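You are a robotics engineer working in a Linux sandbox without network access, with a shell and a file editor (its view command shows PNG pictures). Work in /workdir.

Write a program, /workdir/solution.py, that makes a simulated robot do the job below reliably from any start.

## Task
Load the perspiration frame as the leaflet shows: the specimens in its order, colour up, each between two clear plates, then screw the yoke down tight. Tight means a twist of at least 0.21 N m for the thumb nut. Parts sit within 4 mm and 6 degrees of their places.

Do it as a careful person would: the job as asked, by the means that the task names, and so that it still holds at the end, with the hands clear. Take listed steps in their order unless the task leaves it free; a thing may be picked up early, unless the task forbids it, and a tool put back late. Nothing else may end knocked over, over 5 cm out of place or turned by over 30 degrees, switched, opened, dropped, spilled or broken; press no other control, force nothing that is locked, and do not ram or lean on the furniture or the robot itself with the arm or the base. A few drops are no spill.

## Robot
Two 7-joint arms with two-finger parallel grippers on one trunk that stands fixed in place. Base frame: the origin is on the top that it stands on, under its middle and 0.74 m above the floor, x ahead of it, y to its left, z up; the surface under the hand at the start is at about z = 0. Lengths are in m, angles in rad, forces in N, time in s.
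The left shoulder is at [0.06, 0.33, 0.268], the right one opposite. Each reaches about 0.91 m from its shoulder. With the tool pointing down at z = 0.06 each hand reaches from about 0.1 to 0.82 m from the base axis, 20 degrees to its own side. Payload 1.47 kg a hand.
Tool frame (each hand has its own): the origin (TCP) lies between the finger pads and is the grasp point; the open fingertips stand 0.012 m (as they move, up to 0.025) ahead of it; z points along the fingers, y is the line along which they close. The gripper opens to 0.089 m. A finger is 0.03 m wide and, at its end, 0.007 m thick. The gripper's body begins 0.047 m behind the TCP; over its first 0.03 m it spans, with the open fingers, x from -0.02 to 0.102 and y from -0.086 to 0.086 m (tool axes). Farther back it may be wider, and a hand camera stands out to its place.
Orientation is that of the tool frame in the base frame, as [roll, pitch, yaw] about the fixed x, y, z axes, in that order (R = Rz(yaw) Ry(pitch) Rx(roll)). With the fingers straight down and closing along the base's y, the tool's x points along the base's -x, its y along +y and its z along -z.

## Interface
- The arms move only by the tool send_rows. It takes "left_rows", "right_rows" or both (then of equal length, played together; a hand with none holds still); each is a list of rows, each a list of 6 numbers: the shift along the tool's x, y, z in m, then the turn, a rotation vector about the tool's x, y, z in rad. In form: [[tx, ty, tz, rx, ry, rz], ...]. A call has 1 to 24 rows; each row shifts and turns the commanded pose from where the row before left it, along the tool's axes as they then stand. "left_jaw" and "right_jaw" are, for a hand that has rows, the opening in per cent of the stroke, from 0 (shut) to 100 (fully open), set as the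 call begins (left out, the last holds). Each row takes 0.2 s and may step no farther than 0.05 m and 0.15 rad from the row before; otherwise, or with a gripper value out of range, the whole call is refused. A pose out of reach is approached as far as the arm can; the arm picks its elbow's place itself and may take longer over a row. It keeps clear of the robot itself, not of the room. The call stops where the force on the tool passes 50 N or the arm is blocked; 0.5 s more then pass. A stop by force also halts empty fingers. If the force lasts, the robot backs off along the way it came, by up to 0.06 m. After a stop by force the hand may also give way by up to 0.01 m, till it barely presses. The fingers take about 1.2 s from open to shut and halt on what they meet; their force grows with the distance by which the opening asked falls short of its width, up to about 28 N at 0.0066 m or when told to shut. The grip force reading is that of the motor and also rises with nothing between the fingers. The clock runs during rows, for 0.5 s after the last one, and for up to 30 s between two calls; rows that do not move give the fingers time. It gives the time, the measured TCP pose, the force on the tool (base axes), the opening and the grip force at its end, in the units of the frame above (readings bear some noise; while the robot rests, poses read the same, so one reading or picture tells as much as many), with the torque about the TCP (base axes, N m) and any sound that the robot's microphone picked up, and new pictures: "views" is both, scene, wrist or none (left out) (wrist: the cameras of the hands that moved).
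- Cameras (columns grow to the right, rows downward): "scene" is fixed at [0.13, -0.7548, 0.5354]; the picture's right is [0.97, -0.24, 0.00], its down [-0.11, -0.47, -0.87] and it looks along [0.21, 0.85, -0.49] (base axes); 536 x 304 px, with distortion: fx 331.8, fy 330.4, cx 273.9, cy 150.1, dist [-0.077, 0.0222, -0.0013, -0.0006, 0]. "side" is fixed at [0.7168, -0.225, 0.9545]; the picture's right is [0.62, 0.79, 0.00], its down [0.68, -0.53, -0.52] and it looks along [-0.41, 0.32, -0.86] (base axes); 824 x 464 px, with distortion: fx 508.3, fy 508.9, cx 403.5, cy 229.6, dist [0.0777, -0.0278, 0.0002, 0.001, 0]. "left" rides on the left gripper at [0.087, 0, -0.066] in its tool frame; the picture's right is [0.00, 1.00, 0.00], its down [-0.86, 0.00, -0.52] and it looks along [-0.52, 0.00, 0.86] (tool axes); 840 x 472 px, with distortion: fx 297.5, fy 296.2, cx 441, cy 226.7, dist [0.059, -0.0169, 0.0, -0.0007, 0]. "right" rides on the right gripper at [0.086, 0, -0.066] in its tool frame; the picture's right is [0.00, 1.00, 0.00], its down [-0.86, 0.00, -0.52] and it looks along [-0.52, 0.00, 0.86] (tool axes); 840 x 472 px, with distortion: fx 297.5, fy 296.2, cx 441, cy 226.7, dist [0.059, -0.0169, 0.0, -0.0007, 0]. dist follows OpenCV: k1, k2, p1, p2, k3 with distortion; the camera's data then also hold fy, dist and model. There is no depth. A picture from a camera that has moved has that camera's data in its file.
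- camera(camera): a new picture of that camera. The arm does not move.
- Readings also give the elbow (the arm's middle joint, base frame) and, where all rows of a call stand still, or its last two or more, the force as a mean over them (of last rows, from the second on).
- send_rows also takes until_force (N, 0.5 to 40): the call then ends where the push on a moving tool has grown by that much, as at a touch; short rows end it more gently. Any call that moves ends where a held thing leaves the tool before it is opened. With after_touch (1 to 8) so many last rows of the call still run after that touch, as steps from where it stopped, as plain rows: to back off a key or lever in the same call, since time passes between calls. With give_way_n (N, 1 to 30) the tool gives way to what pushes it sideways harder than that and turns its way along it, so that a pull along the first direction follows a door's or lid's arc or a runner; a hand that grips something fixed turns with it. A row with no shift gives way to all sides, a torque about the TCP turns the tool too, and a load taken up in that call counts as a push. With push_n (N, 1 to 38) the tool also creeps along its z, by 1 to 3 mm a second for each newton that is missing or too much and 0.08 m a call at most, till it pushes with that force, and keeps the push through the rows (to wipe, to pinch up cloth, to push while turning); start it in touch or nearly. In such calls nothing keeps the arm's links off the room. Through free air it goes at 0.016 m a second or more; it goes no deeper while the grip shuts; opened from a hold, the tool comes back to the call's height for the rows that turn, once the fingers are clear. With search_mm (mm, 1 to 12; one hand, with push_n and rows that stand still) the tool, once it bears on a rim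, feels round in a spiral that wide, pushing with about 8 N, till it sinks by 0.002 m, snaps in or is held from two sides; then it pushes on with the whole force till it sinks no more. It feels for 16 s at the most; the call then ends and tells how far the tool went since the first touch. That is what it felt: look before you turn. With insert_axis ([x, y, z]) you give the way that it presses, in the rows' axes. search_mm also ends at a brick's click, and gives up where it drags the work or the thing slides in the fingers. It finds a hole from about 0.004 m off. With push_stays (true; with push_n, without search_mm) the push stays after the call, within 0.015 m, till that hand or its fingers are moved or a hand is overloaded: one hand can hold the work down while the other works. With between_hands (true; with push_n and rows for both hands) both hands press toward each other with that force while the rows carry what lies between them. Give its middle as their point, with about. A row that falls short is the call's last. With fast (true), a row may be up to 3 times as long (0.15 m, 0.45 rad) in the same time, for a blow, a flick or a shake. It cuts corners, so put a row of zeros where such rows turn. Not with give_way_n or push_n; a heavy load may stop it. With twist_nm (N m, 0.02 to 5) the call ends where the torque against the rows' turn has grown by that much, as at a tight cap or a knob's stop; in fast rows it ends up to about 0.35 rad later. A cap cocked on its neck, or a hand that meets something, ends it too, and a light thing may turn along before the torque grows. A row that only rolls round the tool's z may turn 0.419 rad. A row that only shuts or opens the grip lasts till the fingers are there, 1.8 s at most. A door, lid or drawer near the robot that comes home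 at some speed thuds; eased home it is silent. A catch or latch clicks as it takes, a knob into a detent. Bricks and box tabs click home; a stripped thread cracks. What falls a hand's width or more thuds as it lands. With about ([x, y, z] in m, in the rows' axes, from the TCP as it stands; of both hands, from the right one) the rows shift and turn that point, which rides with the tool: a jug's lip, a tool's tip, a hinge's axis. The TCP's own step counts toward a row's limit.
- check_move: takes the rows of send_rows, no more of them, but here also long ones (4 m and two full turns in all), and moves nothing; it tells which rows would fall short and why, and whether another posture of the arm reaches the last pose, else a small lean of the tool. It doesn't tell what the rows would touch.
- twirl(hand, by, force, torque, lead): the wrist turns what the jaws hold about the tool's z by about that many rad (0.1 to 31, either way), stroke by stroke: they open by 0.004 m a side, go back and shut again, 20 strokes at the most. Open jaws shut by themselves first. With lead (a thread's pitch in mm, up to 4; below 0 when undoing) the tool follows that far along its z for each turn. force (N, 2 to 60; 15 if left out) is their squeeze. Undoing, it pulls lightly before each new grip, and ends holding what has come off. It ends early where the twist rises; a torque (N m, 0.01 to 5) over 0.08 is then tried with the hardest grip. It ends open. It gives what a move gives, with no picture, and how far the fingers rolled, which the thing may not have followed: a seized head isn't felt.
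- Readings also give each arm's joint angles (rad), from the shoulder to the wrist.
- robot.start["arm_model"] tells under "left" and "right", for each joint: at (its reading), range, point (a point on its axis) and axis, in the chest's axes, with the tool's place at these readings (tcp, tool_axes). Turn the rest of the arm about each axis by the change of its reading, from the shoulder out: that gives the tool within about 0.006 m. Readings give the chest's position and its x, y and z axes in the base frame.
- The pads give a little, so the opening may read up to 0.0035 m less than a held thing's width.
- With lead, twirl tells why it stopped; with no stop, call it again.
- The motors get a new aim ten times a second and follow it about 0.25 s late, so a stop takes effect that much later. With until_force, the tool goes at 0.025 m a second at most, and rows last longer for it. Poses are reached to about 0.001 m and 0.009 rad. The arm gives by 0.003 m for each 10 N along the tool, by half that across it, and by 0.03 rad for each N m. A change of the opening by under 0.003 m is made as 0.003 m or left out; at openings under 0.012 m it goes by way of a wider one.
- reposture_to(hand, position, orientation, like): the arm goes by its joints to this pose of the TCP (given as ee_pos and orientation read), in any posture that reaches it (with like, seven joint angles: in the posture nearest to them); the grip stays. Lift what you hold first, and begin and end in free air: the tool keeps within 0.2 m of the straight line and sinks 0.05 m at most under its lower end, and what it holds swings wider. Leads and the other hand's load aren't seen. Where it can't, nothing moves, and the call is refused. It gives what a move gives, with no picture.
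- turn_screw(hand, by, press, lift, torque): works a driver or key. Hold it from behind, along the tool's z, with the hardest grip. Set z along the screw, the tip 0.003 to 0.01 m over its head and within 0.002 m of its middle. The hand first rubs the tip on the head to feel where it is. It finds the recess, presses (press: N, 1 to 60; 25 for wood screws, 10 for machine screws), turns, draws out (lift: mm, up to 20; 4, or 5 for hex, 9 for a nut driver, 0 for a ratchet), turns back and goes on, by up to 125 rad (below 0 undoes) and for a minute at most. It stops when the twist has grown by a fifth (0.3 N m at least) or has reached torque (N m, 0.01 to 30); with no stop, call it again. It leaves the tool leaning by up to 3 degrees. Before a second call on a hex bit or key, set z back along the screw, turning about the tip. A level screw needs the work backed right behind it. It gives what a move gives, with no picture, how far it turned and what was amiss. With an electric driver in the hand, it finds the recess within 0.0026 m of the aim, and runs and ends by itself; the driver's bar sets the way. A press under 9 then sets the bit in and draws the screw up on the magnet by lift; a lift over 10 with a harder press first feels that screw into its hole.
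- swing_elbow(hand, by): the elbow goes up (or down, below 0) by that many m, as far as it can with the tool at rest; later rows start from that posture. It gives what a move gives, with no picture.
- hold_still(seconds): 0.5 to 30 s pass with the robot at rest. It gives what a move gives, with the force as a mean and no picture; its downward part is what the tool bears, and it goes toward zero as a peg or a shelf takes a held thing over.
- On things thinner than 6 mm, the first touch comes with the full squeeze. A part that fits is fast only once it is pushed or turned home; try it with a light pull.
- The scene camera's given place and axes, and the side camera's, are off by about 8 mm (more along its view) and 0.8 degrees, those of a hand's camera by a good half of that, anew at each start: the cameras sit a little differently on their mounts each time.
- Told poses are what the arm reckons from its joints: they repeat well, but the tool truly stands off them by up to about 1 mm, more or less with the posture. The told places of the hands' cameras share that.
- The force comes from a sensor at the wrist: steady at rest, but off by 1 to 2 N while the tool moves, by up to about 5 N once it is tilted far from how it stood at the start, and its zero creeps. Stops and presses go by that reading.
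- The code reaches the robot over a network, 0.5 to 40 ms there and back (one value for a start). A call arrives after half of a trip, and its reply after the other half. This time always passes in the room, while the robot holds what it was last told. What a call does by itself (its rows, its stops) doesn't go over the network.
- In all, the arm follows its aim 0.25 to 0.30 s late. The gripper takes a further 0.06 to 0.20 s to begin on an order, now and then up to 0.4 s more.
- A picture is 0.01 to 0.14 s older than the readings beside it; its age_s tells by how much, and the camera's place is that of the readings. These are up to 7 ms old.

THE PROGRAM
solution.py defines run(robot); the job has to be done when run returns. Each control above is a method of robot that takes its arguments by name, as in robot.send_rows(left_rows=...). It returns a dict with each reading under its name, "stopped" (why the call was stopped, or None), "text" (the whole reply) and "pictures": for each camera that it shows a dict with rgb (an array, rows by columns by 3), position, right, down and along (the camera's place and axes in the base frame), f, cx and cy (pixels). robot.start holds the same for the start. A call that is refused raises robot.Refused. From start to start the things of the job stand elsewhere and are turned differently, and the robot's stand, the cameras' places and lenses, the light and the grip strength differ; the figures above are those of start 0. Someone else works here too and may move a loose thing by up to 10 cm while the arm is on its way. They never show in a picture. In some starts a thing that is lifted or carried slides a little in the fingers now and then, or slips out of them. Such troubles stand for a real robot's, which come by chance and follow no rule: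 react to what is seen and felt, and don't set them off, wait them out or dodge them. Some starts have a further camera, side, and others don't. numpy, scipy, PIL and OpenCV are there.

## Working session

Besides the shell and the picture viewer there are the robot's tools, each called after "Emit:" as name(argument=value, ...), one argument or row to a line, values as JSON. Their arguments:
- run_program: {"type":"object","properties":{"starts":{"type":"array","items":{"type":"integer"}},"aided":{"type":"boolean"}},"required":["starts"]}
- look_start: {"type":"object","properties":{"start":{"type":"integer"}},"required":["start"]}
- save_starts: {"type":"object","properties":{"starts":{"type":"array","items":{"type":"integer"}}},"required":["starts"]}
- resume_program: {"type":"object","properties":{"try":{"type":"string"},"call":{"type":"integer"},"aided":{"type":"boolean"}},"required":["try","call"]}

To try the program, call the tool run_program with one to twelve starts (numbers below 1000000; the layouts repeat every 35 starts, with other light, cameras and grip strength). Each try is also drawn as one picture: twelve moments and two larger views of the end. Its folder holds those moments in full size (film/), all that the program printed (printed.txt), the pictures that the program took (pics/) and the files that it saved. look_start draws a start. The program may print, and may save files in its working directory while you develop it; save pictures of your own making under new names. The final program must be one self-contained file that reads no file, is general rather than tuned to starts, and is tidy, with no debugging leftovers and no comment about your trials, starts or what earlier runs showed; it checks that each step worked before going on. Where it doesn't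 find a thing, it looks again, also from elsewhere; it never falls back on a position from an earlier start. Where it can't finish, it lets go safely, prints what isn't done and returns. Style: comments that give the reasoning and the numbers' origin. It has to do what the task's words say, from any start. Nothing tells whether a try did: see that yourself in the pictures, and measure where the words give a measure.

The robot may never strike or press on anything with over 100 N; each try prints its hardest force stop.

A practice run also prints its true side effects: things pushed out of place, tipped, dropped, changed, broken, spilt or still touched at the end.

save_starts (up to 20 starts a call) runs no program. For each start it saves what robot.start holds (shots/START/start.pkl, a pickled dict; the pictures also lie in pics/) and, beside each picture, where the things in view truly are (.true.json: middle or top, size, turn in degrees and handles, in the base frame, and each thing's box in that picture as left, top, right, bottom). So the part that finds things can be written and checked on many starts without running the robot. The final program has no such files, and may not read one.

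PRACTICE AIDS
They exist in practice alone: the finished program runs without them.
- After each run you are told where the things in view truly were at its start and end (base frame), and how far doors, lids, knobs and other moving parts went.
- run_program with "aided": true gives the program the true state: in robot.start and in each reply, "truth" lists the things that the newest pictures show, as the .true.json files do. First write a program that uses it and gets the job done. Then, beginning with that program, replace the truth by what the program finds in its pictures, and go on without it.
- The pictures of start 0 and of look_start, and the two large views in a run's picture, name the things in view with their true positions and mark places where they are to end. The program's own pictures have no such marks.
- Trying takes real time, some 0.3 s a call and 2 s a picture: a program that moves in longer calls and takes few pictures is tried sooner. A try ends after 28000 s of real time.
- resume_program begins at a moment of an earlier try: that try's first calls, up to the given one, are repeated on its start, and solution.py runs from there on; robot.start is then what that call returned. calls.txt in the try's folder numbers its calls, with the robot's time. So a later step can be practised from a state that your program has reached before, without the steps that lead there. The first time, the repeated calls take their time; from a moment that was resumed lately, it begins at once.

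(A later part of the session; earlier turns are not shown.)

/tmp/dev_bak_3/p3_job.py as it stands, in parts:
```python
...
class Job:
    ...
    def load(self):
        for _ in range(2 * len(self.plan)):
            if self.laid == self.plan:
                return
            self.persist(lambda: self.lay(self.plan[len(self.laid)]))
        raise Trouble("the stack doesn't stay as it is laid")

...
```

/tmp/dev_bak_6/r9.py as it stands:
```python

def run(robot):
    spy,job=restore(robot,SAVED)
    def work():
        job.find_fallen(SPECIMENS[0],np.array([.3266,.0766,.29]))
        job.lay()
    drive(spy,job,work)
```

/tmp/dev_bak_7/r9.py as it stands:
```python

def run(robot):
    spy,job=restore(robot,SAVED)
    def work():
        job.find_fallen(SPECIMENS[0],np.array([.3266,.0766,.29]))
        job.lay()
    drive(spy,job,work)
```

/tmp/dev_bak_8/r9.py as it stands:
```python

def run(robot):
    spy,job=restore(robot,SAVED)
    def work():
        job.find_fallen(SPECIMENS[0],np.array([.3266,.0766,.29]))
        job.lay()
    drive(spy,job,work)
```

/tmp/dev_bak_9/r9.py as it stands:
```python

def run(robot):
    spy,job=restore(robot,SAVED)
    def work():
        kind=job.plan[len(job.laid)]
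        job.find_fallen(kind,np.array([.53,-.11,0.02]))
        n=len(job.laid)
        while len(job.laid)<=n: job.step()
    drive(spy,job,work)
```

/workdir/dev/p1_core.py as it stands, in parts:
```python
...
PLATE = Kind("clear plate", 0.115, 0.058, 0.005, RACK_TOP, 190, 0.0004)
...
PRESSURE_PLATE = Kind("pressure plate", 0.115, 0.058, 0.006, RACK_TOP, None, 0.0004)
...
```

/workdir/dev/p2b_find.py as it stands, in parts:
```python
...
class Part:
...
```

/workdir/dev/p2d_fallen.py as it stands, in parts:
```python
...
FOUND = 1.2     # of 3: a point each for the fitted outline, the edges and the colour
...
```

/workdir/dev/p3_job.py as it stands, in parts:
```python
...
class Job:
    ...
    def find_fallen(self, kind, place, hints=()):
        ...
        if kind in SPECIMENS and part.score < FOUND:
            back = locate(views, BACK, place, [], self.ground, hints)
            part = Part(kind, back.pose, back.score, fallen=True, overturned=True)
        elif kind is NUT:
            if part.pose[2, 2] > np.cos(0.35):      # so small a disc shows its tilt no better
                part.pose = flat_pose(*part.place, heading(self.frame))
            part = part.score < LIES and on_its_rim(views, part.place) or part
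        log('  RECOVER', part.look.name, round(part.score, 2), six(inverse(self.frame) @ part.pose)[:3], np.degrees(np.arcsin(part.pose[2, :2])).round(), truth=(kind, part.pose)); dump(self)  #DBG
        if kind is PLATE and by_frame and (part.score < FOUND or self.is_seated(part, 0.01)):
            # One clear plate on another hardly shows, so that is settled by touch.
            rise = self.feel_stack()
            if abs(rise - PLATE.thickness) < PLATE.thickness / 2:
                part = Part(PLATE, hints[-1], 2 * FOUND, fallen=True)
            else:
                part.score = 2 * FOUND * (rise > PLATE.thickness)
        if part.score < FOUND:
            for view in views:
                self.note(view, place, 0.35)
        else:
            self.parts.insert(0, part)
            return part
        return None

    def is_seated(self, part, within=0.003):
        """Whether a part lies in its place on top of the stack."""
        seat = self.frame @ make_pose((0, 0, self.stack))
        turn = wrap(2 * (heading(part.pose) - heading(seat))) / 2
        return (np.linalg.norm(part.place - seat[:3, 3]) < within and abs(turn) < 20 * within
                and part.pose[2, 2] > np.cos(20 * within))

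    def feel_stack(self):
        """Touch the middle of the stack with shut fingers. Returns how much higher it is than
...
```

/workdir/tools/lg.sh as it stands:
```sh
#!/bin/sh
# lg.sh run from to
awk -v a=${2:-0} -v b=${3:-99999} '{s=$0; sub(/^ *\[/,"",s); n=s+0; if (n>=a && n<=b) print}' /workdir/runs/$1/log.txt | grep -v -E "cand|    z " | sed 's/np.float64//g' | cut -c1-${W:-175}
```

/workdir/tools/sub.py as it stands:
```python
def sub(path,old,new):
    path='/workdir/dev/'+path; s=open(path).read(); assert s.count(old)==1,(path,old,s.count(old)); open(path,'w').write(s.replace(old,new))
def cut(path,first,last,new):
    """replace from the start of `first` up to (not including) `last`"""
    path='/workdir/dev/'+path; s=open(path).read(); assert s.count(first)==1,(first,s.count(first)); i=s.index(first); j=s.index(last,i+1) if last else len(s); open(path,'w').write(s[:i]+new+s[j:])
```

```bash
cd /workdir; sed -n 873,1240p dev/p3_job.py
```

```text
    def hemmed_in(self, frame):
        """By how much the frame is too close to a column for an upright hand to work in it."""
        places = apply(frame, [(0, 0, 0), (STUD_X, 0, 0), (-STUD_X, 0, 0)])
        return max(need - arm.polar(place)[0] for arm in self.pilot.arms
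                   for place, need in zip(places, (NEAR + 0.01, NEAR - 0.01, NEAR - 0.01)))

    def towed(self, x, way):
        """The frame's poses, at every centimetre, as it trails behind the stud at x."""
        stud, yaw = apply(self.frame, (x, 0, 0))[:2], heading(self.frame)
        while True:
            stud = stud + 0.01 * direction(way)
            yaw += np.sign(x) * np.sin(way - yaw) * 0.01 / TRAIL
            yield flat_pose(*(stud - x * direction(yaw)), 0, yaw)

    def tows(self):
        """Straight pulls (stud, direction, length) that slide the frame over bare top to where
        it is less hemmed in, the best first. What was seen of the frame itself spoils the map
        of the top round where it was found."""
        box = corners(FRAME.length, FRAME.width, 0, 0)[[0, 2, 6, 4, 0]]
        outline = np.vstack([np.linspace(a, b, 9) for a, b in zip(box, box[1:])])
        ranked = []
        for x, way in itertools.product((STUD_X, -STUD_X), np.arange(0, 2 * np.pi, 0.13)):
            room, best = 0.04, (10 * self.hemmed_in(self.frame), 0)
            for length, pose in zip(np.arange(0.01, 0.2, 0.01), self.towed(x, way)):
                points = apply(pose, outline)
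                room = self.top.room(points[~self.first_seen.covers(points, 0.025)]).min(initial=room)
                if room < 0.01:
                    break
                best = min(best, (10 * max(0, self.hemmed_in(pose)) + length + 4 * (0.04 - room),
                                  length))
            if best[1]:
                ranked.append((best[0], x, way, best[1]))
        return [tow for _, *tow in sorted(ranked)]

    def make_room(self):
        """Slide the frame away from a column. It is wider than the gripper opens, so it is towed
        by a stud, which takes some 20 N. The pads face the way of the pull, and hold the stud
        as low as the gripper's body lets them."""
        gap = 0.008 + 2 * SPARE_GAP
        for (x, way, length), arm in itertools.product(self.tows(), self.pilot.arms):
            pull = np.r_[length * direction(way), 0]
            tools = [hand_pose(*apply(self.frame, (x, 0, 0))[:2], 0.051, way + turn)
                     for turn in (np.pi / 2, -np.pi / 2)]
            ways = [[at_height(tool, TRAVEL_Z), tool, shifted(tool, *pull),
                     at_height(shifted(tool, *pull), TRAVEL_Z)] for tool in tools]
            if arm.polar(tools[0][:3, 3])[0] > 0.2 and self.pilot.in_reach(arm, ways, gap):
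                if not arm.calibrated:
                    self.calibrate(arm)
                with contextlib.suppress(NoWay):
                    tool = tools[self.go(arm, ways, gap)]
                    break
        else:
            return
        self.check_frame(self.look(arm))
        tool = make_pose(apply(at_height(self.frame, tool[2, 3]), (x, 0, 0)), tool[:3, :3])
        self.pilot.run(arm, [at_height(tool, STUD_TOP + 0.035)])
        if not arm.feel_down(tool, 0.005):
            arm.set_gap(0)
            log('  NOTE frame gap', arm.gap, arm.force, x, np.degrees(wrap(way - heading(self.frame))), length)  #DBG
            if arm.gap > 0.004:
                line = between(arm.pose, shifted(arm.pose, *pull), 0.005, ROW_TURN)
                arm.send(as_rows(arm.pose, line), until_force=40)
                arm.target = arm.pose       # it lags under the pull
            log('  NOTE frame moved', arm.gap, arm.force, six(inverse(tool) @ arm.pose))  #DBG
            poses = self.towed(x, way)
            for _ in range(round(np.linalg.norm((arm.pose - tool)[:2, 3]) / 0.01)):
                self.frame = next(poses)
            arm.set_gap(gap)
        self.lift(arm)
        self.find_frame()
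        log('  NOTE hemmed', self.hemmed_in(self.frame))  #DBG

    # ---- setting down

    def measure_load(self, view):
        """Measure a part in the fingers, and hide it from the view. Edges behind it can pass
        for its own, so it is taken to have slid only if that fits clearly better."""
        arm, kind = view.arm, view.arm.load
        turn = 0 if kind is NUT else 0.01
        pose, support = measure(view, kind, view.tool @ arm.grip, (.003, 0, 0, 0, 0, 0),
                                (0, .001, .0007, .005, .005, turn))
        slid, better = measure(view, kind, view.tool @ arm.grip, (.012, 0, .004, 0, 20 * turn, 0),
                               (0, .002, 0, .01, .02, 2 * turn))
        log('  aim', round(support, 2), six(inverse(view.tool @ arm.grip) @ pose), round(better, 2), six(inverse(view.tool @ arm.grip) @ slid), truth=(kind, slid if better > support + 0.15 else pose))  #DBG
        if better > support + 0.15:
            pose, support = slid, better
        view.hide(apply(pose, corners(kind.length + 0.004, kind.width + 0.004, 0,
                                      kind.thickness + 0.002)))
        if support > 0.8 * SURE:
            arm.grip = inverse(view.tool) @ pose

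    def over_frame(self, arm, x):
        """Carry a part over its place. It and the frame are measured in one picture there, so
        that what is left of the camera's error cancels. Returns its seat, in the frame's axes."""
        nut = arm.load is NUT
        seats = [flat_pose(x, 0, STUD_TOP if nut else self.stack, turn)
                 for turn in (nut_turns(x) if nut else (0, np.pi))]
        # With the hand off the middle, the frame's end would be out of the picture.
        centred = shifted(arm.grip, x=-arm.grip[0, 3])
        ways = [[self.frame @ at_height(seat, STUD_TOP + (0.02 if nut else 0.012)) @ inverse(centred),
                 self.frame @ seat @ inverse(arm.grip)] for seat in seats]
        seat = seats[self.go_to_turn(arm, ways) if nut else self.go(arm, ways)]
        if not arm.holds():
            raise Dropped(f"the {arm.load.name} is no longer in the fingers")
        view = self.look(arm)
        self.measure_load(view)
        # From over a stud, little of the frame shows. A nut that misses does no harm, though.
        if not (self.check_frame(view) or self.confirmed or nut):
            raise Trouble("the frame isn't where it was")
        return seat

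    def ease_down(self, arm, seat, rims):
        """Lower a held part onto its seat; returns whether it got there. Past the rims (the
        tops of studs and pins) it goes in steps of 1.2 mm, which build up 4 N at the most, and
        the force is read at rest, where it is good to 0.3 N. The posts' tapered tips push the
        part the way it has to go. Arm and camera together may err by 4 mm in height."""
        line, z, floor, stopped = seat, STUD_TOP + 0.004, seat[2, 3], None
        tool = lambda: self.frame @ at_height(line, z) @ inverse(arm.grip)
        self.pilot.run(arm, [tool()], step=0.01)
        rest = arm.force, arm.torque
        for _ in range(70):
            ahead = [z - rim - 0.002 for rim in (*rims, floor + 0.002) if z > rim - 0.005]
            step = np.clip(min(ahead, default=0), 0.0012, 0.006)
            push, twist = ((self.frame @ seat)[:3, :3].T @ (now - then)
                           for now, then in zip((arm.force, arm.torque), rest))
            aside = np.array([push[0], push[1], twist[2] / STUD_X])
            size, borne = np.linalg.norm(aside), push[2] > 1.5 or bool(stopped)
            if size > 1 or borne: log('    z %.1f' % (1000 * z), push, twist, six(inverse(seat) @ line)[[0, 1, 5]])  #DBG
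            if borne and z < floor + 0.005 and (size < push[2] or stopped or z < floor - 0.002):
                return True
            if size > max(1.0, 0.5 * push[2]):
                shift = 0.0005 * aside / size
                line = line @ flat_pose(*shift[:2], 0, shift[2] / STUD_X)
                z -= 0 if borne or size > 2.5 else 0.0012
            elif borne:         # square on top of a post; the torque tells on which side
                away = (np.sign(twist[1]), 0) if z > PIN_TOP + 0.005 else (0, -np.sign(twist[0]))
                line, z = line @ make_pose((*0.0008 * np.array(away), 0)), z + 0.0024
            else:
                z -= step
            if z < floor - 0.007 or np.linalg.norm((line - seat)[:2, 3]) > 0.0035:
                break
            stopped = arm.move([tool()], until_force=12)
        log('  NOTE not seated', z - floor, six(inverse(seat) @ line))  #DBG
        return False

    def seat(self, arm):
        """Set a held part on the stack, and let go."""
        kind = arm.load
        rims = [] if kind in SPECIMENS else [STUD_TOP] if kind is YOKE else [STUD_TOP, PIN_TOP]
        for _ in range(3):
            seat = self.over_frame(arm, 0)
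            if self.ease_down(arm, seat, rims):
                log('  lowered', six(inverse(self.frame @ seat) @ arm.pose @ arm.grip))  #DBG
                self.let_go(arm, kind)
                return
            self.lift(arm)
        raise Blocked(f"the {kind.name} doesn't go into the frame")

    # ---- checking and mending

    def unlay(self, pose=None):
        """Count the top part of the stack as one that has to be picked up again."""
        kind = self.laid.pop()
        self.wanted[kind] += 1
        pose = self.frame @ make_pose((0, 0, self.stack)) if pose is None else pose
        self.parts.insert(0, Part(kind, pose, 2.0, fallen=True))

    def inspect(self, arm):
        """See that the top specimen lies in its place, under a plate or not. If it doesn't,
        clear the way to it. The posts hold all other parts to within 1 mm."""
        count = max((n for n, kind in enumerate(self.laid) if kind in SPECIMENS), default=None)
        if count is None or PRESSURE_PLATE in self.laid:
            return
        for view in itertools.chain([self.look(arm)], self.views_of(arm, self.frame[:3, 3])):
            self.check_frame(view)
            place = self.frame @ make_pose((0, 0, self.level(count)))
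            pose, support = measure(view, self.laid[count], place, (.012, .011, 0, 0, 0, .2),
                                    (0, 0, .001, 0, 0, 0))
            off = np.linalg.norm((pose - place)[:2, 3]), abs(wrap(heading(pose) - heading(place)))
            log('  inspect', round(support, 2), six(inverse(place) @ pose), truth=(self.laid[count], pose))  #DBG
            if support > SURE:
                break
        if support > SURE and off[0] < 0.003 and off[1] < np.radians(4):
            return
        log('  RECOVER specimen is off')  #DBG
        if len(self.laid) > count + 1:
            self.unlay()
            self.set_aside(self.fetch(PLATE))
        self.unlay(pose)
        if support < SURE:
            self.find_fallen(self.parts.pop(0).kind, place[:3, 3])

    def lay(self):
        """Fetch the next part and put it on the stack."""
        kind = self.plan[len(self.laid)]
        log('LAY', kind.name)  #DBG
        fell_in = [part for part in self.known(kind) if not part.overturned
                   and self.is_seated(part, 0.015) and part.pose[2, 2] > np.cos(0.08)]
        if fell_in and self.is_seated(fell_in[0]):
            self.parts.remove(fell_in[0])
            arm = self.handiest(self.frame[:3, 3])
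        elif fell_in and kind in SPECIMENS and self.shoves < 2:
            # Near the plate's edge it is hard to pinch, but it slides with ease.
            turn = np.pi * (fell_in[0].pose[:3, 0] @ self.frame[:3, 0] < 0)
            self.shoves += 1
            arm = self.shove(fell_in[0], self.frame @ flat_pose(0, 0, 0, turn))
        else:
            arm, self.shoves = self.fetch(kind), 0
            self.seat(arm)
        log('  laid', *['NOTE fell in'] * bool(fell_in), truth=(kind, self.frame @ make_pose((0, 0, self.stack))), view=self.look(arm))  #DBG
        self.laid.append(kind)
        self.wanted[kind] -= 1
        self.confirmed = False
        self.inspect(arm)

    def recover(self, trouble):
        """Come back to a known state: empty hands up, and the frame and any lost part found."""
        print(f"{trouble}; looking again")
        for arm in self.pilot.arms:
            kind, place = arm.load, arm.pose[:3, 3]
            if kind and (isinstance(trouble, Dropped) or not arm.holds()):
                log('  DROPPED', kind.name, six(arm.pose)); dump(self)  #DBG
                self.let_go(arm, kind)
                self.find_fallen(kind, place)
                return
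            self.free_hand(arm)
        self.find_frame()
        if isinstance(trouble, Blocked) and self.wanted[PLATE]:     # a lost one may lie there
            self.find_fallen(PLATE, self.frame[:3, 3])

    # ---- the nuts

    def start_nut(self, x):
        """Fetch a nut and set it on a stud. Its bore has a chamfer, which centres it from 1.5 mm
        off if the hand presses and gives way; from farther off it has to be felt for."""
        log('LAY nut')  #DBG
        arm = self.fetch(NUT)
        for _ in range(3):
            seat = self.over_frame(arm, x)
            tool = self.frame @ seat @ inverse(arm.grip)
            self.pilot.run(arm, [shifted(tool, z=0.006)])
            if arm.feel_down(shifted(tool, z=-LEAD_IN - 0.004), 0.0012):
                for way in ({"give_way_n": 1.5, "push_n": 8}, {"search_mm": 3, "push_n": 6}):
                    arm.send([STILL] * 10, **way)
                    off = arm.pose[:3, 3] - tool[:3, 3]
                    log('  nut', list(way)[0], off * 1000, truth=(NUT, arm.pose @ arm.grip))  #DBG
                    if abs(off[2] + LEAD_IN) < 0.6 * LEAD_IN and np.hypot(*off[:2]) < 0.005:
                        arm.load, self.confirmed = None, False
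                        self.nuts[x], self.wanted[NUT] = 0.0, self.wanted[NUT] - 1
                        self.turn_nut(arm, x, 2.0, SNUG)
                        return
            self.pilot.run(arm, [shifted(arm.pose, z=0.02)])
        raise Trouble("the nut doesn't go onto its stud")

    def turn_nut(self, arm, x, angle, torque):
        """Turn the nut between the fingers and leave it. Returns whether it rose to torque."""
        start = arm.pose
        bears = arm.twirl(angle, torque)
        self.nuts[x] += arm.readings["fingers rolled"]
        log('  twirl', x, torque, bears, arm.readings['fingers rolled'], arm.readings['strokes'], round(self.nuts[x], 1))  #DBG
        route = [shifted(arm.pose, z=0.025)]
        if not arm.accepts(route):      # the camera may have come round under a shoulder
            route = [at_height(start, arm.pose[2, 3] + rise) for rise in (0, 0.025)]
            arm.set_gap(NUT.width + SPARE_GAP)
        self.pilot.run(arm, route, gap=NUT.width + SPARE_GAP)
        return bears

    def grip_nut(self, x):
        """Bring the open fingers round the nut on a stud. Returns the arm, and the nut's height
        over the yoke as it is seen."""
        z = max(STUD_TOP - LEAD_IN - PITCH * self.nuts[x] / (2 * np.pi), self.stack)
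        stud = apply(self.frame, (x, 0, z))
        nuts = [self.frame @ flat_pose(x, 0, z, turn) for turn in nut_turns(x)]
        tools = [pinch(Part(NUT, nut), 0) for nut in nuts]
        arm = min(self.pilot.arms, key=lambda arm: self.strain(arm, stud) + 2 * (
            not self.serves(arm)) + np.linalg.norm(arm.pose[:3, 3] - stud) + (not arm.calibrated))
        if not arm.calibrated:
            self.calibrate(arm)
        nut = nuts[self.go_to_turn(arm, [[shifted(tool, z=0.025), tool] for tool in tools],
                                   NUT.width + SPARE_GAP)]
        view = self.look(arm)
        pose, support = measure(view, NUT, nut, (.004, .004, .005, 0, 0, 0))
        log('  on stud', round(support, 2), 'h %.1f' % (1000 * (pose[2, 3] - self.stack)), six(inverse(nut) @ pose)[:3], truth=(NUT, pose))  #DBG
        if support > SURE:
            self.pilot.run(arm, [shifted(pinch(Part(NUT, pose), 0), z=0.015)])
            if not arm.feel_down(pinch(Part(NUT, pose), 0), 0.004):
                return arm, pose[2, 3] - self.frame[2, 3] - self.stack
        raise Trouble("a nut isn't found on its stud")

    def screw_down(self):
        """The yoke rocks on the pressure plate's bosses, so the nuts are brought down together:
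        each by count to within a turn of the yoke, then by turns, until neither goes on."""
        free_run = 2 * np.pi * (STUD_TOP - LEAD_IN - self.stack) / PITCH - 6
        for x in sorted(self.nuts, key=self.nuts.get, reverse=True):
            while self.nuts[x] < free_run - 1:
                if self.turn_nut(self.grip_nut(x)[0], x, min(15, free_run - self.nuts[x]), SNUG):
                    break
        firm = []
        for _ in range(24):
            x = min((x for x in self.nuts if x not in firm), key=self.nuts.get)
            before, (arm, height) = self.nuts[x], self.grip_nut(x)
            # Over a turn past the yoke, it can only be weak fingers that slide round the nut.
            bears = self.turn_nut(arm, x, 3.0, np.interp(before - free_run, (12, 18), TIGHT))
            if bears and height > 0.004:
                raise Trouble("a nut binds before it reaches the yoke")
            # A nut that goes on may have taken the load off the other.
            firm = (firm if self.nuts[x] - before < 1 else []) + [x] * bears
            if len(firm) == 2:
                self.tight = True
                log('  end', view=self.look(arm))  #DBG
                return
        raise Trouble("the nuts don't come tight")

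    # ---- the whole

    def step(self):
        if self.frame is None:
            self.survey()
        elif not self.plan:
            self.plan = [kind for specimen in self.read_leaflet() for kind in (PLATE, specimen)]
            self.plan += [PLATE, PRESSURE_PLATE, YOKE]
        elif self.hemmed_in(self.frame) > 0.02 and self.moves < 4 and not self.nuts:
            self.moves += 1
            self.make_room()
        elif self.laid != self.plan:
            self.lay()
        elif len(self.nuts) < 2:
            self.start_nut(next(x for x in (STUD_X, -STUD_X) if x not in self.nuts))
        else:
            self.screw_down()
        dump(self)  #DBG

    def work(self):
        """Sixteen steps do the job; the rest are for making up what goes wrong. It gives up
        after eight failures in a row."""
        trouble, failures = None, 0
        for _ in range(60):
            try:
                if trouble:
                    self.recover(trouble)
                self.step()
                trouble, failures = None, 0
                if self.tight:
                    return
            except (Trouble, self.robot.Refused) as error:
                trouble, failures = error, failures + 1
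                log('  NOTE', error)  #DBG
                SPY.troubles += not isinstance(error, Dropped)  #DBG
                if SPY.troubles > 5: raise  #DBG
                if failures == 8 or self.frame is None or isinstance(error, Missing):
                    raise
        raise Trouble("the stack doesn't stay as it is laid")

    def withdraw(self):
        """Put down what is held, and take both hands away."""
        for arm in self.pilot.arms:
            try:
                self.free_hand(arm)
                self.pilot.park(arm)
            except (Trouble, self.robot.Refused) as error:
                print(f"The {arm.side} hand stays where it is: {error}")

    def left_undone(self):
        if not self.plan:
            return "the whole job"
        return ", ".join([f"lay the {kind.name}" for kind in self.plan[len(self.laid):]]
                         + ["fit a thumb nut"] * (2 - len(self.nuts)) + ["tighten the nuts"])
```

```bash
cd /workdir; grep -n "BOSS\|PRESSURE_PLATE *=\|^YOKE\|^PLATE\|^NUT" dev/p1_core.py dev/p2b_find.py | head; cat tools/res.sh; cat > /tmp/e1.py <<'EOF'
from sub import *
cut('p3_job.py', "        if kind is PLATE and by_frame and (part.score < FOUND or self.is_seated(part, 0.01)):", "        if part.score < FOUND:\n            for view in views:",
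'''        if kind in (PLATE, PRESSURE_PLATE) and by_frame and (
                part.score < FOUND or self.is_seated(part, 0.01)):
            # Clear on clear, or white on white, hardly shows, so that is settled by touch.
            rise = self.feel_stack()
            if abs(rise - kind.thickness) < PLATE.thickness / 2:
                part = Part(kind, hints[-1], 2 * FOUND, fallen=True)
            else:
                part.score = 2 * FOUND * (rise > kind.thickness)
''')
EOF
PYTHONPATH=tools python3 /tmp/e1.py; sed -n 322,338p dev/p3_job.py; python3 -c "
import pickle;print(list(pickle.load(open('runs/049_start127/states.pkl','rb')).keys())[-8:])" 2>&1 | tail -1; W=200 tools/lg.sh 049_start134 30 70
```

```text
dev/p1_core.py:40:PLATE = Kind("clear plate", 0.115, 0.058, 0.005, RACK_TOP, 190, 0.0004)
dev/p1_core.py:44:PRESSURE_PLATE = Kind("pressure plate", 0.115, 0.058, 0.006, RACK_TOP, None, 0.0004)
dev/p1_core.py:45:YOKE = Kind("yoke", 0.158, 0.026, 0.008, 0.0, 207, 0.0004)
dev/p1_core.py:46:NUT = Kind("thumb nut", 0.030, 0.030, 0.016, 0.0, 48)
dev/p1_core.py:49:BOSS_X, BOSS_TOP = 0.033, 0.022        # the pressure plate's two black spring bosses
dev/p1_core.py:50:NUT_BORE, YOKE_BORE = 0.0085, 0.010
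dev/p2b_find.py:44:        top = BOSS_TOP if self.kind is PRESSURE_PLATE else self.kind.thickness
dev/p2b_find.py:116:                            BOSS_TOP - 0.004)[0] for x in (-BOSS_X, BOSS_X)]
# res.sh RUN KEY "x,y,z"
cd /workdir; sed "s/PLACE/[$3]/" dev/r9.tpl > dev/r9.py; python3 dev/resume.py runs/$1 $2 r9.py | tail -n +2
            part = part.score < LIES and on_its_rim(views, part.place) or part
        log('  RECOVER', part.look.name, round(part.score, 2), six(inverse(self.frame) @ part.pose)[:3], np.degrees(np.arcsin(part.pose[2, :2])).round(), truth=(kind, part.pose)); dump(self)  #DBG
        if kind in (PLATE, PRESSURE_PLATE) and by_frame and (
                part.score < FOUND or self.is_seated(part, 0.01)):
            # Clear on clear, or white on white, hardly shows, so that is settled by touch.
            rise = self.feel_stack()
            if abs(rise - kind.thickness) < PLATE.thickness / 2:
                part = Part(kind, hints[-1], 2 * FOUND, fallen=True)
            else:
                part.score = 2 * FOUND * (rise > kind.thickness)
        if part.score < FOUND:
            for view in views:
                self.note(view, place, 0.35)
        else:
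            self.parts.insert(0, part)
            return part
        return None
[716, 738, 755, 802, 819, 847, 859, 917]
[30]   calib 0.9431818181818182 [186.7 192.6   0.5  -0.3   0.4 121.3]
[33]   calib 0.9659090909090909 [184.7 191.6   0.7  -0.2  -0.  121.3]
[34]   reposture left [ 0.88 -1.31 -0.    2.98 -0.04  1.38  0.32] 1.8 0.0
[39]   calib 0.9090909090909091 [185.6 189.6   0.5   0.3   0.  121.5]
[39] calibrated left 0.3378147047499288 [-1.2 -2.3 -0.  -0.2  0.2  0.1] [186.  191.    0.    0.    0.  121.3]
[42]   frame 0.91 [ 0.5  0.1  0.6 -0. ] | true [-0.5 -0.1] foot -0.6 yaw -0.3 tilt 0
[44]   IK left 16 [ 0.12 -0.91  0.83  2.88  0.71  1.09  2.29] [ 0.04 -0.63  1.07  2.96  0.88  0.73  2.24] [ 0.25 -0.5   0.82  2.99  0.65  0.61  2.41]
[45]   NOTE frame gap 0.0076 [-2.2 -1.2 -0.1] -0.0625 -98.96949779219312 0.18000000000000002
  [46] send_rows stopped: stopped in row 4 (left hand): the force on the tool passed its limit at 50 N (the readings are from after the stop)
[46]   NOTE frame moved 0.0076 [ 2.2 -0.3  0.1] [ 0.4  8.3  0.6  0.1 -0.1 -0.1]
[51]   frame 0.95 [-0.1  1.1 -0.6 -0.4] | true [-0.3 -0.2] foot 0.6 yaw -0.7 tilt 0
[51]   NOTE hemmed 0.10175929651958882
[54]   frame 0.93 [ 0.1 -0.1  1.2 -0. ] | true [-0.5 -0.1] foot -0.5 yaw -0.7 tilt 0
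[57]   NOTE frame gap 0.0076 [-2.1 -1.1  0.3] -0.0625 -102.32840353903414 0.18000000000000002
[59]   NOTE frame moved 0.0076 [-7.  -1.7  0.4] [  2.5 177.    4.4   0.5   0.3   0. ]
[64]   frame 0.95 [ 5.1 -0.2  0.2  3.5] | true [ 0.2 -0.4] foot -0.2 yaw -0.2 tilt 0
[64]   NOTE hemmed -0.0026436255218426075
[64] LAY clear plate
[67]   size clear plate [0.9] [ 0.1  0.2  0.5 -0.1  0.1 -0.4] | true [-0.6  0.3] foot -0.5 yaw -0.1 tilt 0
[70]   size clear plate [0.83] [-0.4 -0.1  0.3  0.2  0.   0. ] | true [-0.2  0.4] foot -0.3 yaw -0.2 tilt 0
```

```bash
cd /workdir; grep -E "^(44|45|46|57|58) " runs/049_start134/trace.txt | cut -c1-420; grep -h "frame moved" runs/04[4-9]*/log.txt | cut -c1-120 | head -30; grep -l "passed its limit" runs/04[4-9]*/log.txt
```

```text
44 send l 18 {'until_force': 3.5} t80.6 [218.2 138.3  51. ] [ 0.  -0.7  0. ] gap 35.6 [ 0.25 -0.5   0.82  2.99  0.65  0.61  2.41] 
45 send l 1 {'left_jaw': 0.0} t82.0 [218.  138.2  51. ] [-2.2 -1.2 -0.1] gap 7.6 [ 0.25 -0.49  0.81  2.99  0.65  0.61  2.4 ] 
46 send l 24 {'until_force': 40} t83.2 [225.7 141.5  50.4] [ 2.2 -0.3  0.1] gap 7.6 [ 0.22 -0.47  0.8   2.98  0.63  0.59  2.39] stopped in row 4 (left hand): the force 
57 send l 1 {'left_jaw': 0.0} t104.1 [226.  140.9  50.1] [-2.1 -1.1  0.3] gap 7.6 [ 0.2  -0.47  0.81  2.98  0.64  0.6   2.37] 
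58 send l 24 {'until_force': 40} t109.5 [333.4 188.2  46.9] [-7.2  1.3  0.1] gap 7.6 [-0.21 -0.18  0.74  2.81  0.26  0.49  2.25] 
[50]   NOTE frame moved 0.0076 [-7.3 -2.9  3.1] [ -3.6 -45.9   0.4  -0.3  -0.5   0.4]
[44]   NOTE frame moved 0.0077 [-6.2 -4.2 -0.1] [  -1.5 -103.6    1.8   -0.4   -0.1    0.5]
[45]   NOTE frame moved 0.0076 [-5.   2.8  0. ] [-0.8 66.9  4.5  0.4 -0.1  0.4]
[47]   NOTE frame moved 0.0077 [-1.5  5.6 -0.1] [ -2.7 135.2   3.6   0.5  -0.7   0. ]
[47]   NOTE frame moved 0.0076 [-4.7 -1.8  0.3] [  0.1 144.5   5.3   0.5   0.2   0.2]
[59]   NOTE frame moved 0.0076 [-7.4  0.6  0.1] [  2.2 -65.    1.   -0.3   0.4  -0.1]
[46]   NOTE frame moved 0.0076 [ 2.2 -0.3  0.1] [ 0.4  8.3  0.6  0.1 -0.1 -0.1]
[59]   NOTE frame moved 0.0076 [-7.  -1.7  0.4] [  2.5 177.    4.4   0.5   0.3   0. ]
runs/045_start42/log.txt
runs/049_start134/log.txt
```

```bash
cd /workdir; sed -n 1,340p dev/p1_core.py
```

```text
"""Load a perspiration frame as its leaflet shows and screw the yoke down.

The hand cameras find the parts and read the leaflet. Each part is pinched across its width,
measured again in the fingers just above the frame, and lowered until it is felt to seat.
Lengths are in m, angles in rad, forces in N; poses are 4 x 4 matrices in the base frame.
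"""
import contextlib
import copy
import itertools
from dataclasses import dataclass

import cv2
import numpy as np
from scipy.optimize import least_squares
from scipy.spatial.transform import Rotation

# ----------------------------------------------------------------------------------------------
# The kit's dimensions. A part's origin is the middle of its underside, its x runs along it.
# ----------------------------------------------------------------------------------------------
RACK_TOP = 0.012                       # rails on which plates and specimens wait
STUD_X, STUD_TOP = 0.0625, 0.090       # the two studs; a plate has 1 mm of play at each
PIN_X, PIN_Y, PIN_TOP = 0.040, 0.0325, 0.060     # the four guide pins, with as much play
LEAFLET_WIDTH, LEAFLET_HEIGHT = 0.42, 0.265
LEAFLET_LEAN = np.radians(30)          # backward from its foot edge
WALL = 0.23                            # behind that edge: its 0.19 m stand and the top's rim


@dataclass(frozen=True)
class Kind:
    name: str
    length: float
    width: float
    thickness: float        # up to the face whose outline is seen
    rest: float             # the height of its underside where it waits
    hue: float = None       # in degrees, against the grey top; None for bare metal
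    chamfer: float = 0.0007


FRAME = Kind("frame", 0.170, 0.090, 0.014, 0.0)
PLATE = Kind("clear plate", 0.115, 0.058, 0.005, RACK_TOP, 190, 0.0004)
SPECIMENS = [Kind(f"{colour} specimen", 0.100, 0.040, 0.0024, RACK_TOP, angle, 0.0)
             for colour, angle in (("red", 1), ("yellow", 51), ("green", 130), ("blue", 226))]
BACK = Kind("specimen's back", 0.100, 0.040, 0.0024, 0.0, 45, 0.0)
PRESSURE_PLATE = Kind("pressure plate", 0.115, 0.058, 0.006, RACK_TOP, None, 0.0004)
YOKE = Kind("yoke", 0.158, 0.026, 0.008, 0.0, 207, 0.0004)
NUT = Kind("thumb nut", 0.030, 0.030, 0.016, 0.0, 48)
UPTURNED_NUT = Kind("upturned nut", 0.030, 0.030, 0.016, 0.0, 48)
KIT = {FRAME: 1, PLATE: 5, **dict.fromkeys(SPECIMENS, 1), PRESSURE_PLATE: 1, YOKE: 1, NUT: 2}
BOSS_X, BOSS_TOP = 0.033, 0.022        # the pressure plate's two black spring bosses
NUT_BORE, YOKE_BORE = 0.0085, 0.010
PITCH, LEAD_IN = 0.00125, 0.004        # M8; a nut sinks that far before its thread bears
HUB_HEIGHT, HUB_WIDTH = 0.005, 0.018   # the boss under a nut's knurled head

# The robot's figures, from its data sheet.
STROKE = 0.0889
ROW_STEP, ROW_TURN, MAX_ROWS = 0.045, 0.135, 24     # a tenth under the limits of a row
STILL = [0.0] * 6
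NEAR, FAR = 0.24, 0.70                 # the ring round a shoulder that an upright hand works in
TRAVEL_Z = 0.14                        # fingertips and load then pass 25 mm over the studs
RISKY = 50                             # the cost of a way that is only a last resort


class Trouble(Exception):
    """A step that could not be done."""


class NoWay(Trouble):
    """An arm can't get to a pose."""


class Missing(Trouble):
    """Something that the job needs is nowhere to be seen."""


class Blocked(Trouble):
    """Something keeps a part from its seat."""


class Dropped(Trouble):
    """The fingers have lost their part."""


# ----------------------------------------------------------------------------------------------
# Poses
# ----------------------------------------------------------------------------------------------
def rotation(vector):
    return cv2.Rodrigues(np.asarray(vector, float))[0]


def rotation_vector(matrix):
    return Rotation.from_matrix(matrix).as_rotvec()


def make_pose(position=(0, 0, 0), matrix=None):
    pose = np.eye(4)
    pose[:3, 3] = position
    if matrix is not None:
        pose[:3, :3] = matrix
    return pose


def flat_pose(x, y, z, yaw):
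    return make_pose((x, y, z), rotation((0, 0, yaw)))


def nudge(change):
    """The pose of a small shift (first three numbers) and turn (last three)."""
    return make_pose(change[:3], rotation(change[3:6]))


def inverse(pose):
    return make_pose(-pose[:3, :3].T @ pose[:3, 3], pose[:3, :3].T)


def apply(pose, points):
    return np.asarray(points) @ pose[:3, :3].T + pose[:3, 3]


def shifted(pose, x=0.0, y=0.0, z=0.0):
    return make_pose(pose[:3, 3] + (x, y, z), pose[:3, :3])


def at_height(pose, z):
    return shifted(pose, z=z - pose[2, 3])


def heading(pose):
    """The yaw of a part, or of a hand (the way its camera faces), read from the y axis."""
    return np.arctan2(-pose[0, 1], pose[1, 1])


def direction(angle):
    return np.array([np.cos(angle), np.sin(angle)])


def corners(length, width, low, high):
    return np.array(list(itertools.product((length / 2, -length / 2), (width / 2, -width / 2),
                                           (low, high))))


def wrap(angle):
    return (angle + np.pi) % (2 * np.pi) - np.pi


FINGERS_DOWN = make_pose(matrix=np.diag([-1.0, 1.0, -1.0]))


def hand_pose(x, y, z, yaw, lean=0.0):
    """Fingers down, the camera facing along yaw; a lean swings the fingertips that way."""
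    return flat_pose(x, y, z, yaw) @ nudge((0, 0, 0, 0, -lean, 0)) @ FINGERS_DOWN


def between(start, end, step, turn):
    """Poses at even steps along the straight way from start (left out) to end."""
    shift = end[:3, 3] - start[:3, 3]
    swing = rotation_vector(start[:3, :3].T @ end[:3, :3])
    count = max(1, int(np.ceil(max(np.linalg.norm(shift) / step, np.linalg.norm(swing) / turn))))
    return [make_pose(start[:3, 3] + shift * k, start[:3, :3] @ rotation(swing * k))
            for k in np.arange(1, count + 1) / count]


def subdivide(start, poses, step, turn):
    return [p for a, b in zip([start] + poses, poses) for p in between(a, b, step, turn)]


def as_rows(start, poses):
    steps = [inverse(a) @ b for a, b in zip([start] + poses, poses)]
    return [s[:3, 3].tolist() + rotation_vector(s[:3, :3]).tolist() for s in steps]


def fingertip(gap):
    """How far the fingertips stand ahead of the TCP. They ride on 55 mm links, which gives
    the data sheet's 12 mm when open and its 25 mm at the most."""
    across = 0.0355 - (STROKE - gap) / 2
    return np.sqrt(0.055 ** 2 - across ** 2) - 0.030


def hand_balls(tool, gap, load=None):
    """Balls (x, y, z, radius) that cover the hand with its camera, and the ends of a load."""
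    balls = [(0, 0, -0.11, 0.05), (0, 0, -0.07, 0.035), (0.087, 0, -0.074, 0.024),
             (0.062, 0, -0.105, 0.022), (-0.052, 0, -0.09, 0.025)]
    for side in (1, -1):
        balls += [(0, side * (gap / 2 + 0.006), 0.004, 0.017),
                  (0, side * (gap / 2 + 0.014), -0.03, 0.022),
                  (0, side * (gap / 2 + 0.016), -0.06, 0.026)]
        if load:
            balls.append((side * (load.length - load.width) / 2, 0, 0.02, load.width / 2))
    balls = np.array(balls)
    return np.c_[apply(tool, balls[:, :3]), balls[:, 3]]


# ----------------------------------------------------------------------------------------------
# One arm: its readings, its kinematics and its plain moves
# ----------------------------------------------------------------------------------------------
class Arm:
    def __init__(self, robot, readings, side):
        self.robot, self.readings, self.side = robot, readings, side
        self.outward = 1 if side == "left" else -1
        model = robot.start["arm_model"][side]
        chest = make_pose(robot.start["chest position"], np.array(robot.start["chest axes"]).T)
        self.points = apply(chest, model["point"])
        self.axes = np.array(model["axis"]) @ chest[:3, :3].T
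        self.axes /= np.linalg.norm(self.axes, axis=1, keepdims=True)
        self.zero = np.array(model["at"])
        self.tool = chest @ make_pose(model["tcp"], np.array(model["tool_axes"]).T)
        self.low, self.high = np.array(model["range"]).T
        self.low[3] = 0.45          # with a straighter elbow the arm is slow, and falls short
        self.shoulder = self.points[0]
        picture = robot.start["pictures"][side]
        axes = np.array([picture[name] for name in ("right", "down", "along")]).T
        camera = make_pose(picture["position"], Rotation.from_matrix(axes).as_matrix())
        self.mount = inverse(self.pose) @ camera     # as told; calibrating corrects it
        self.calibrated = False
        self.cast = np.zeros(3)                      # the camera's tint on the grey top
        self.shade = None                            # and how bright that is to it
        self.load = None                             # the kind of part in the fingers,
        self.grip = None                             # its pose in the tool's axes,
        self.span = None                             # and how wide it is between them
        self.target = self.pose                      # where the next rows will start from

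    @property
    def pose(self):
        turn = Rotation.from_euler("xyz", self.readings[self.side + "_orientation"])
        return make_pose(self.readings[self.side + "_ee_pos"], turn.as_matrix())

    @property
    def joints(self):
        return np.array(self.readings[self.side + "_joint angles"])

    @property
    def gap(self):
        return self.readings[self.side + "_finger_gap"]

    @property
    def force(self):
        return np.array(self.readings[self.side + "_ft_force"])

    @property
    def torque(self):
        return np.array(self.readings[self.side + "_torque"])

    def polar(self, point):
        """Distance and bearing of a point from the shoulder's upright axis."""
        x, y = point[:2] - self.shoulder[:2]
        return np.hypot(x, y), np.arctan2(y, x)

    def around(self, radius, bearing):
        return self.shoulder[:2] + radius * direction(bearing)

    def over(self, pose, z):
        """A pose at a height over another. It is drawn in where the wrist can't be that far
        out, and keeps off the other arm's shoulder, which overhangs its column."""
        radius, bearing = self.polar(apply(pose, (0, 0, -0.25)))
        apart = pose[:2, 3] - self.shoulder[:2] * (1, -1)
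        aside = np.clip((NEAR - 0.01) / np.linalg.norm(apart) - 1, 0, 0.25) * apart
        return at_height(shifted(pose, *(aside + min(0, FAR - 0.01 - radius) * direction(bearing))), z)

    def with_eye_at(self, eye, yaw, lean):
        """The pose of the hand that has its camera at a place."""
        tool = hand_pose(0, 0, 0, yaw, lean)
        return shifted(tool, *(eye - (tool @ self.mount)[:3, 3]))

    def forward(self, joints):
        """The joints' points and axes, and the tool's pose, at these joint angles."""
        turn, shift = np.eye(3), np.zeros(3)
        points, axes = np.empty((7, 3)), np.empty((7, 3))
        for i, angle in enumerate(joints - self.zero):
            points[i], axes[i] = turn @ self.points[i] + shift, turn @ self.axes[i]
            turn = turn @ rotation(self.axes[i] * angle)
            shift = points[i] - turn @ self.points[i]
        return points, axes, make_pose(shift, turn) @ self.tool

    def solve(self, pose, joints, rounds=12, locked=None):
        """Joint angles near the given ones that reach the pose (damped least squares), or None.
        One joint may be locked."""
        joints, free = np.array(joints, float), np.arange(7) != locked
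        for _ in range(rounds):
            points, axes, tool = self.forward(joints)
            miss = np.r_[pose[:3, 3] - tool[:3, 3],
                         0.3 * rotation_vector(pose[:3, :3] @ tool[:3, :3].T)]
            if np.linalg.norm(miss) < 0.001:
                return joints
            jacobian = np.vstack([np.cross(axes, tool[:3, 3] - points).T, 0.3 * axes.T]) * free
            step = jacobian.T @ np.linalg.solve(jacobian @ jacobian.T + 1e-4 * np.eye(6), miss)
            joints += step / max(1.0, np.abs(step).max() / 0.4)
        return None

    def follow(self, joints, poses):
        """The postures that the arm takes along a string of poses, or None. With a joint at the
        end of its range the robot may stand still or throw its elbow about, so that won't do."""
        postures, least = [], min(0.04, self.slack(joints) - 0.005)
        for pose in subdivide(self.forward(joints)[2], poses, 0.04, 0.3):
            joints = self.solve(pose, joints)
            if joints is None or self.slack(joints) < least:
                return None
            postures.append(joints)
        return postures

    def slack(self, joints):
        """How far the joint nearest to an end of its range is from it."""
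        return min((joints - self.low).min(), (self.high - joints).min())

    def postures(self, pose):
        """Postures that reach a pose, told apart by the forearm's roll: with the elbow upright,
        or swung to either side."""
        radius, bearing = self.polar(pose[:3, 3])
        stretch = np.interp(radius, (0.2, 0.7), (0.0, 1.0))
        seeds = [(-0.5 * roll, 1.8 * stretch - 0.6, roll, 2.8 - 2.2 * stretch, roll, 0.9, 0.0)
                 for roll in (0.0, 0.4, -0.4, 0.9, -0.9)]
        found = []
        for seed in np.array(seeds):
            seed[0] -= self.outward * bearing
            points, axes, tool = self.forward(seed)
            seed[6] = wrap(heading(pose) - heading(tool)) * np.sign(axes[6, 2])
            joints = self.solve(pose, seed, rounds=30, locked=4)
            if joints is None:
                continue
            joints[[0, 2, 6]] = wrap(joints[[0, 2, 6]])
            if self.slack(joints) > 0.05 and all(np.abs(joints - f).max() > 0.1 for f in found):
                found.append(joints)
        return found

    def through(self, poses):
        """Strings of postures along the poses, spreading from the one nearest to the column,
        where the choice is narrowest."""
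        first = int(np.argmin([self.polar(p[:3, 3])[0] + 0.1 * p[2, 3] for p in poses]))
        for joints in self.postures(poses[first]):
            back, on = self.follow(joints, poses[first::-1]), self.follow(joints, poses[first:])
            if back and on:
                yield back[::-1] + on

    def balls(self, joints, gap):
        """Balls that cover the links, and those that cover the hand."""
        points, axes, tool = self.forward(joints)
        elbow, wrist, flange = points[3], points[4], points[6]
        forearm = wrist - 0.26 * axes[4] * np.sign(axes[4] @ (wrist - elbow))
        chain = [((self.shoulder + points[2]) / 2, 0.07), (points[2], 0.07), (elbow, 0.085),
                 (forearm, 0.06), ((2 * forearm + wrist) / 3, 0.055),
                 ((forearm + 2 * wrist) / 3, 0.055), (wrist, 0.07),
                 (flange - 0.08 * tool[:3, 2], 0.05), (flange, 0.045)]
```

```bash
cd /workdir; cat dev/r9.tpl; sh tools/res.sh 049_start127 847 0.435,-0.002,0
```

```text
def run(robot):
    spy,job=restore(robot,SAVED)
    def work():
        kind=(job.plan+[NUT])[len(job.laid)]
        job.find_fallen(kind,np.array(PLACE))
        n=len(job.laid)+len(job.nuts)
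        while len(job.laid)+len(job.nuts)<=n: job.step()
    drive(spy,job,work)
```

Emit:
resume_program(
  try="049_start127",
  call=847,
  aided=true,
)

```text
start 127: the program ran to its end; ended at 1510 s after 34 calls; force stops 0; side effects: none; picture: runs/050_start127/film.png
truly, at the start (base frame, m): frame base middle [0.434, -0.002, 0.045], turned 3.0 degrees; acrylic plate middle [0.598, 0.172, 0.015], turned -88.0 degrees; webbing specimen middle [0.145, 0.15, 0.013], turned -65.0 degrees; acrylic plate middle [0.688, 0.176, 0.015], turned -88.0 degrees; webbing specimen middle [0.276, 0.213, 0.013], turned -65.0 degrees; acrylic plate middle [0.777, 0.18, 0.015], turned -88.0 degrees; webbing specimen middle [0.079, 0.118, 0.013], turned -65.0 degrees; acrylic plate middle [0.712, -0.113, 0.015], turned -100.0 degrees; webbing specimen middle [0.21, 0.181, 0.013], turned -65.0 degrees; acrylic plate middle [0.8, -0.128, 0.015], turned -100.0 degrees; pressure plate middle [0.623, -0.097, 0.023], turned -100.0 degrees; yoke bar middle [0.368, -0.132, 0.004], turned 23.0 degrees; thumb nut middle [0.211, -0.064, 0.008], turned 78.0 degrees; thumb nut middle [0.476, 0.114, 0.008], turned 47.0 degrees; plate rest middle [0.177, 0.165, 0.006], turned -155.0 degrees; leaflet middle [0.382, -0.306, 0.133], turned -178.0 degrees
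truly, at the end (base frame, m): frame base middle [0.434, -0.002, 0.045], turned 3.0 degrees; acrylic plate middle [0.433, -0.002, 0.016], turned -177.0 degrees; webbing specimen middle [0.433, -0.002, 0.02], turned 4.0 degrees; acrylic plate middle [0.433, -0.002, 0.031], turned -177.0 degrees; webbing specimen middle [0.433, -0.002, 0.027], turned -177.0 degrees; acrylic plate middle [0.432, -0.002, 0.038], turned -177.0 degrees; webbing specimen middle [0.433, 0.001, 0.035], turned -177.0 degrees; acrylic plate middle [0.433, -0.001, 0.024], turned 4.0 degrees; webbing specimen middle [0.434, -0.003, 0.042], turned 4.0 degrees; acrylic plate middle [0.433, -0.002, 0.046], turned 3.0 degrees; pressure plate middle [0.435, -0.001, 0.059], turned 3.0 degrees; yoke bar middle [0.367, -0.132, 0.004], turned 23.0 degrees; thumb nut middle [0.211, -0.064, 0.008], turned 78.0 degrees; thumb nut middle [0.476, 0.114, 0.008], turned 47.0 degrees; leaflet middle [0.382, -0.306, 0.133], turned -178.0 degrees
DONE
real 31
```

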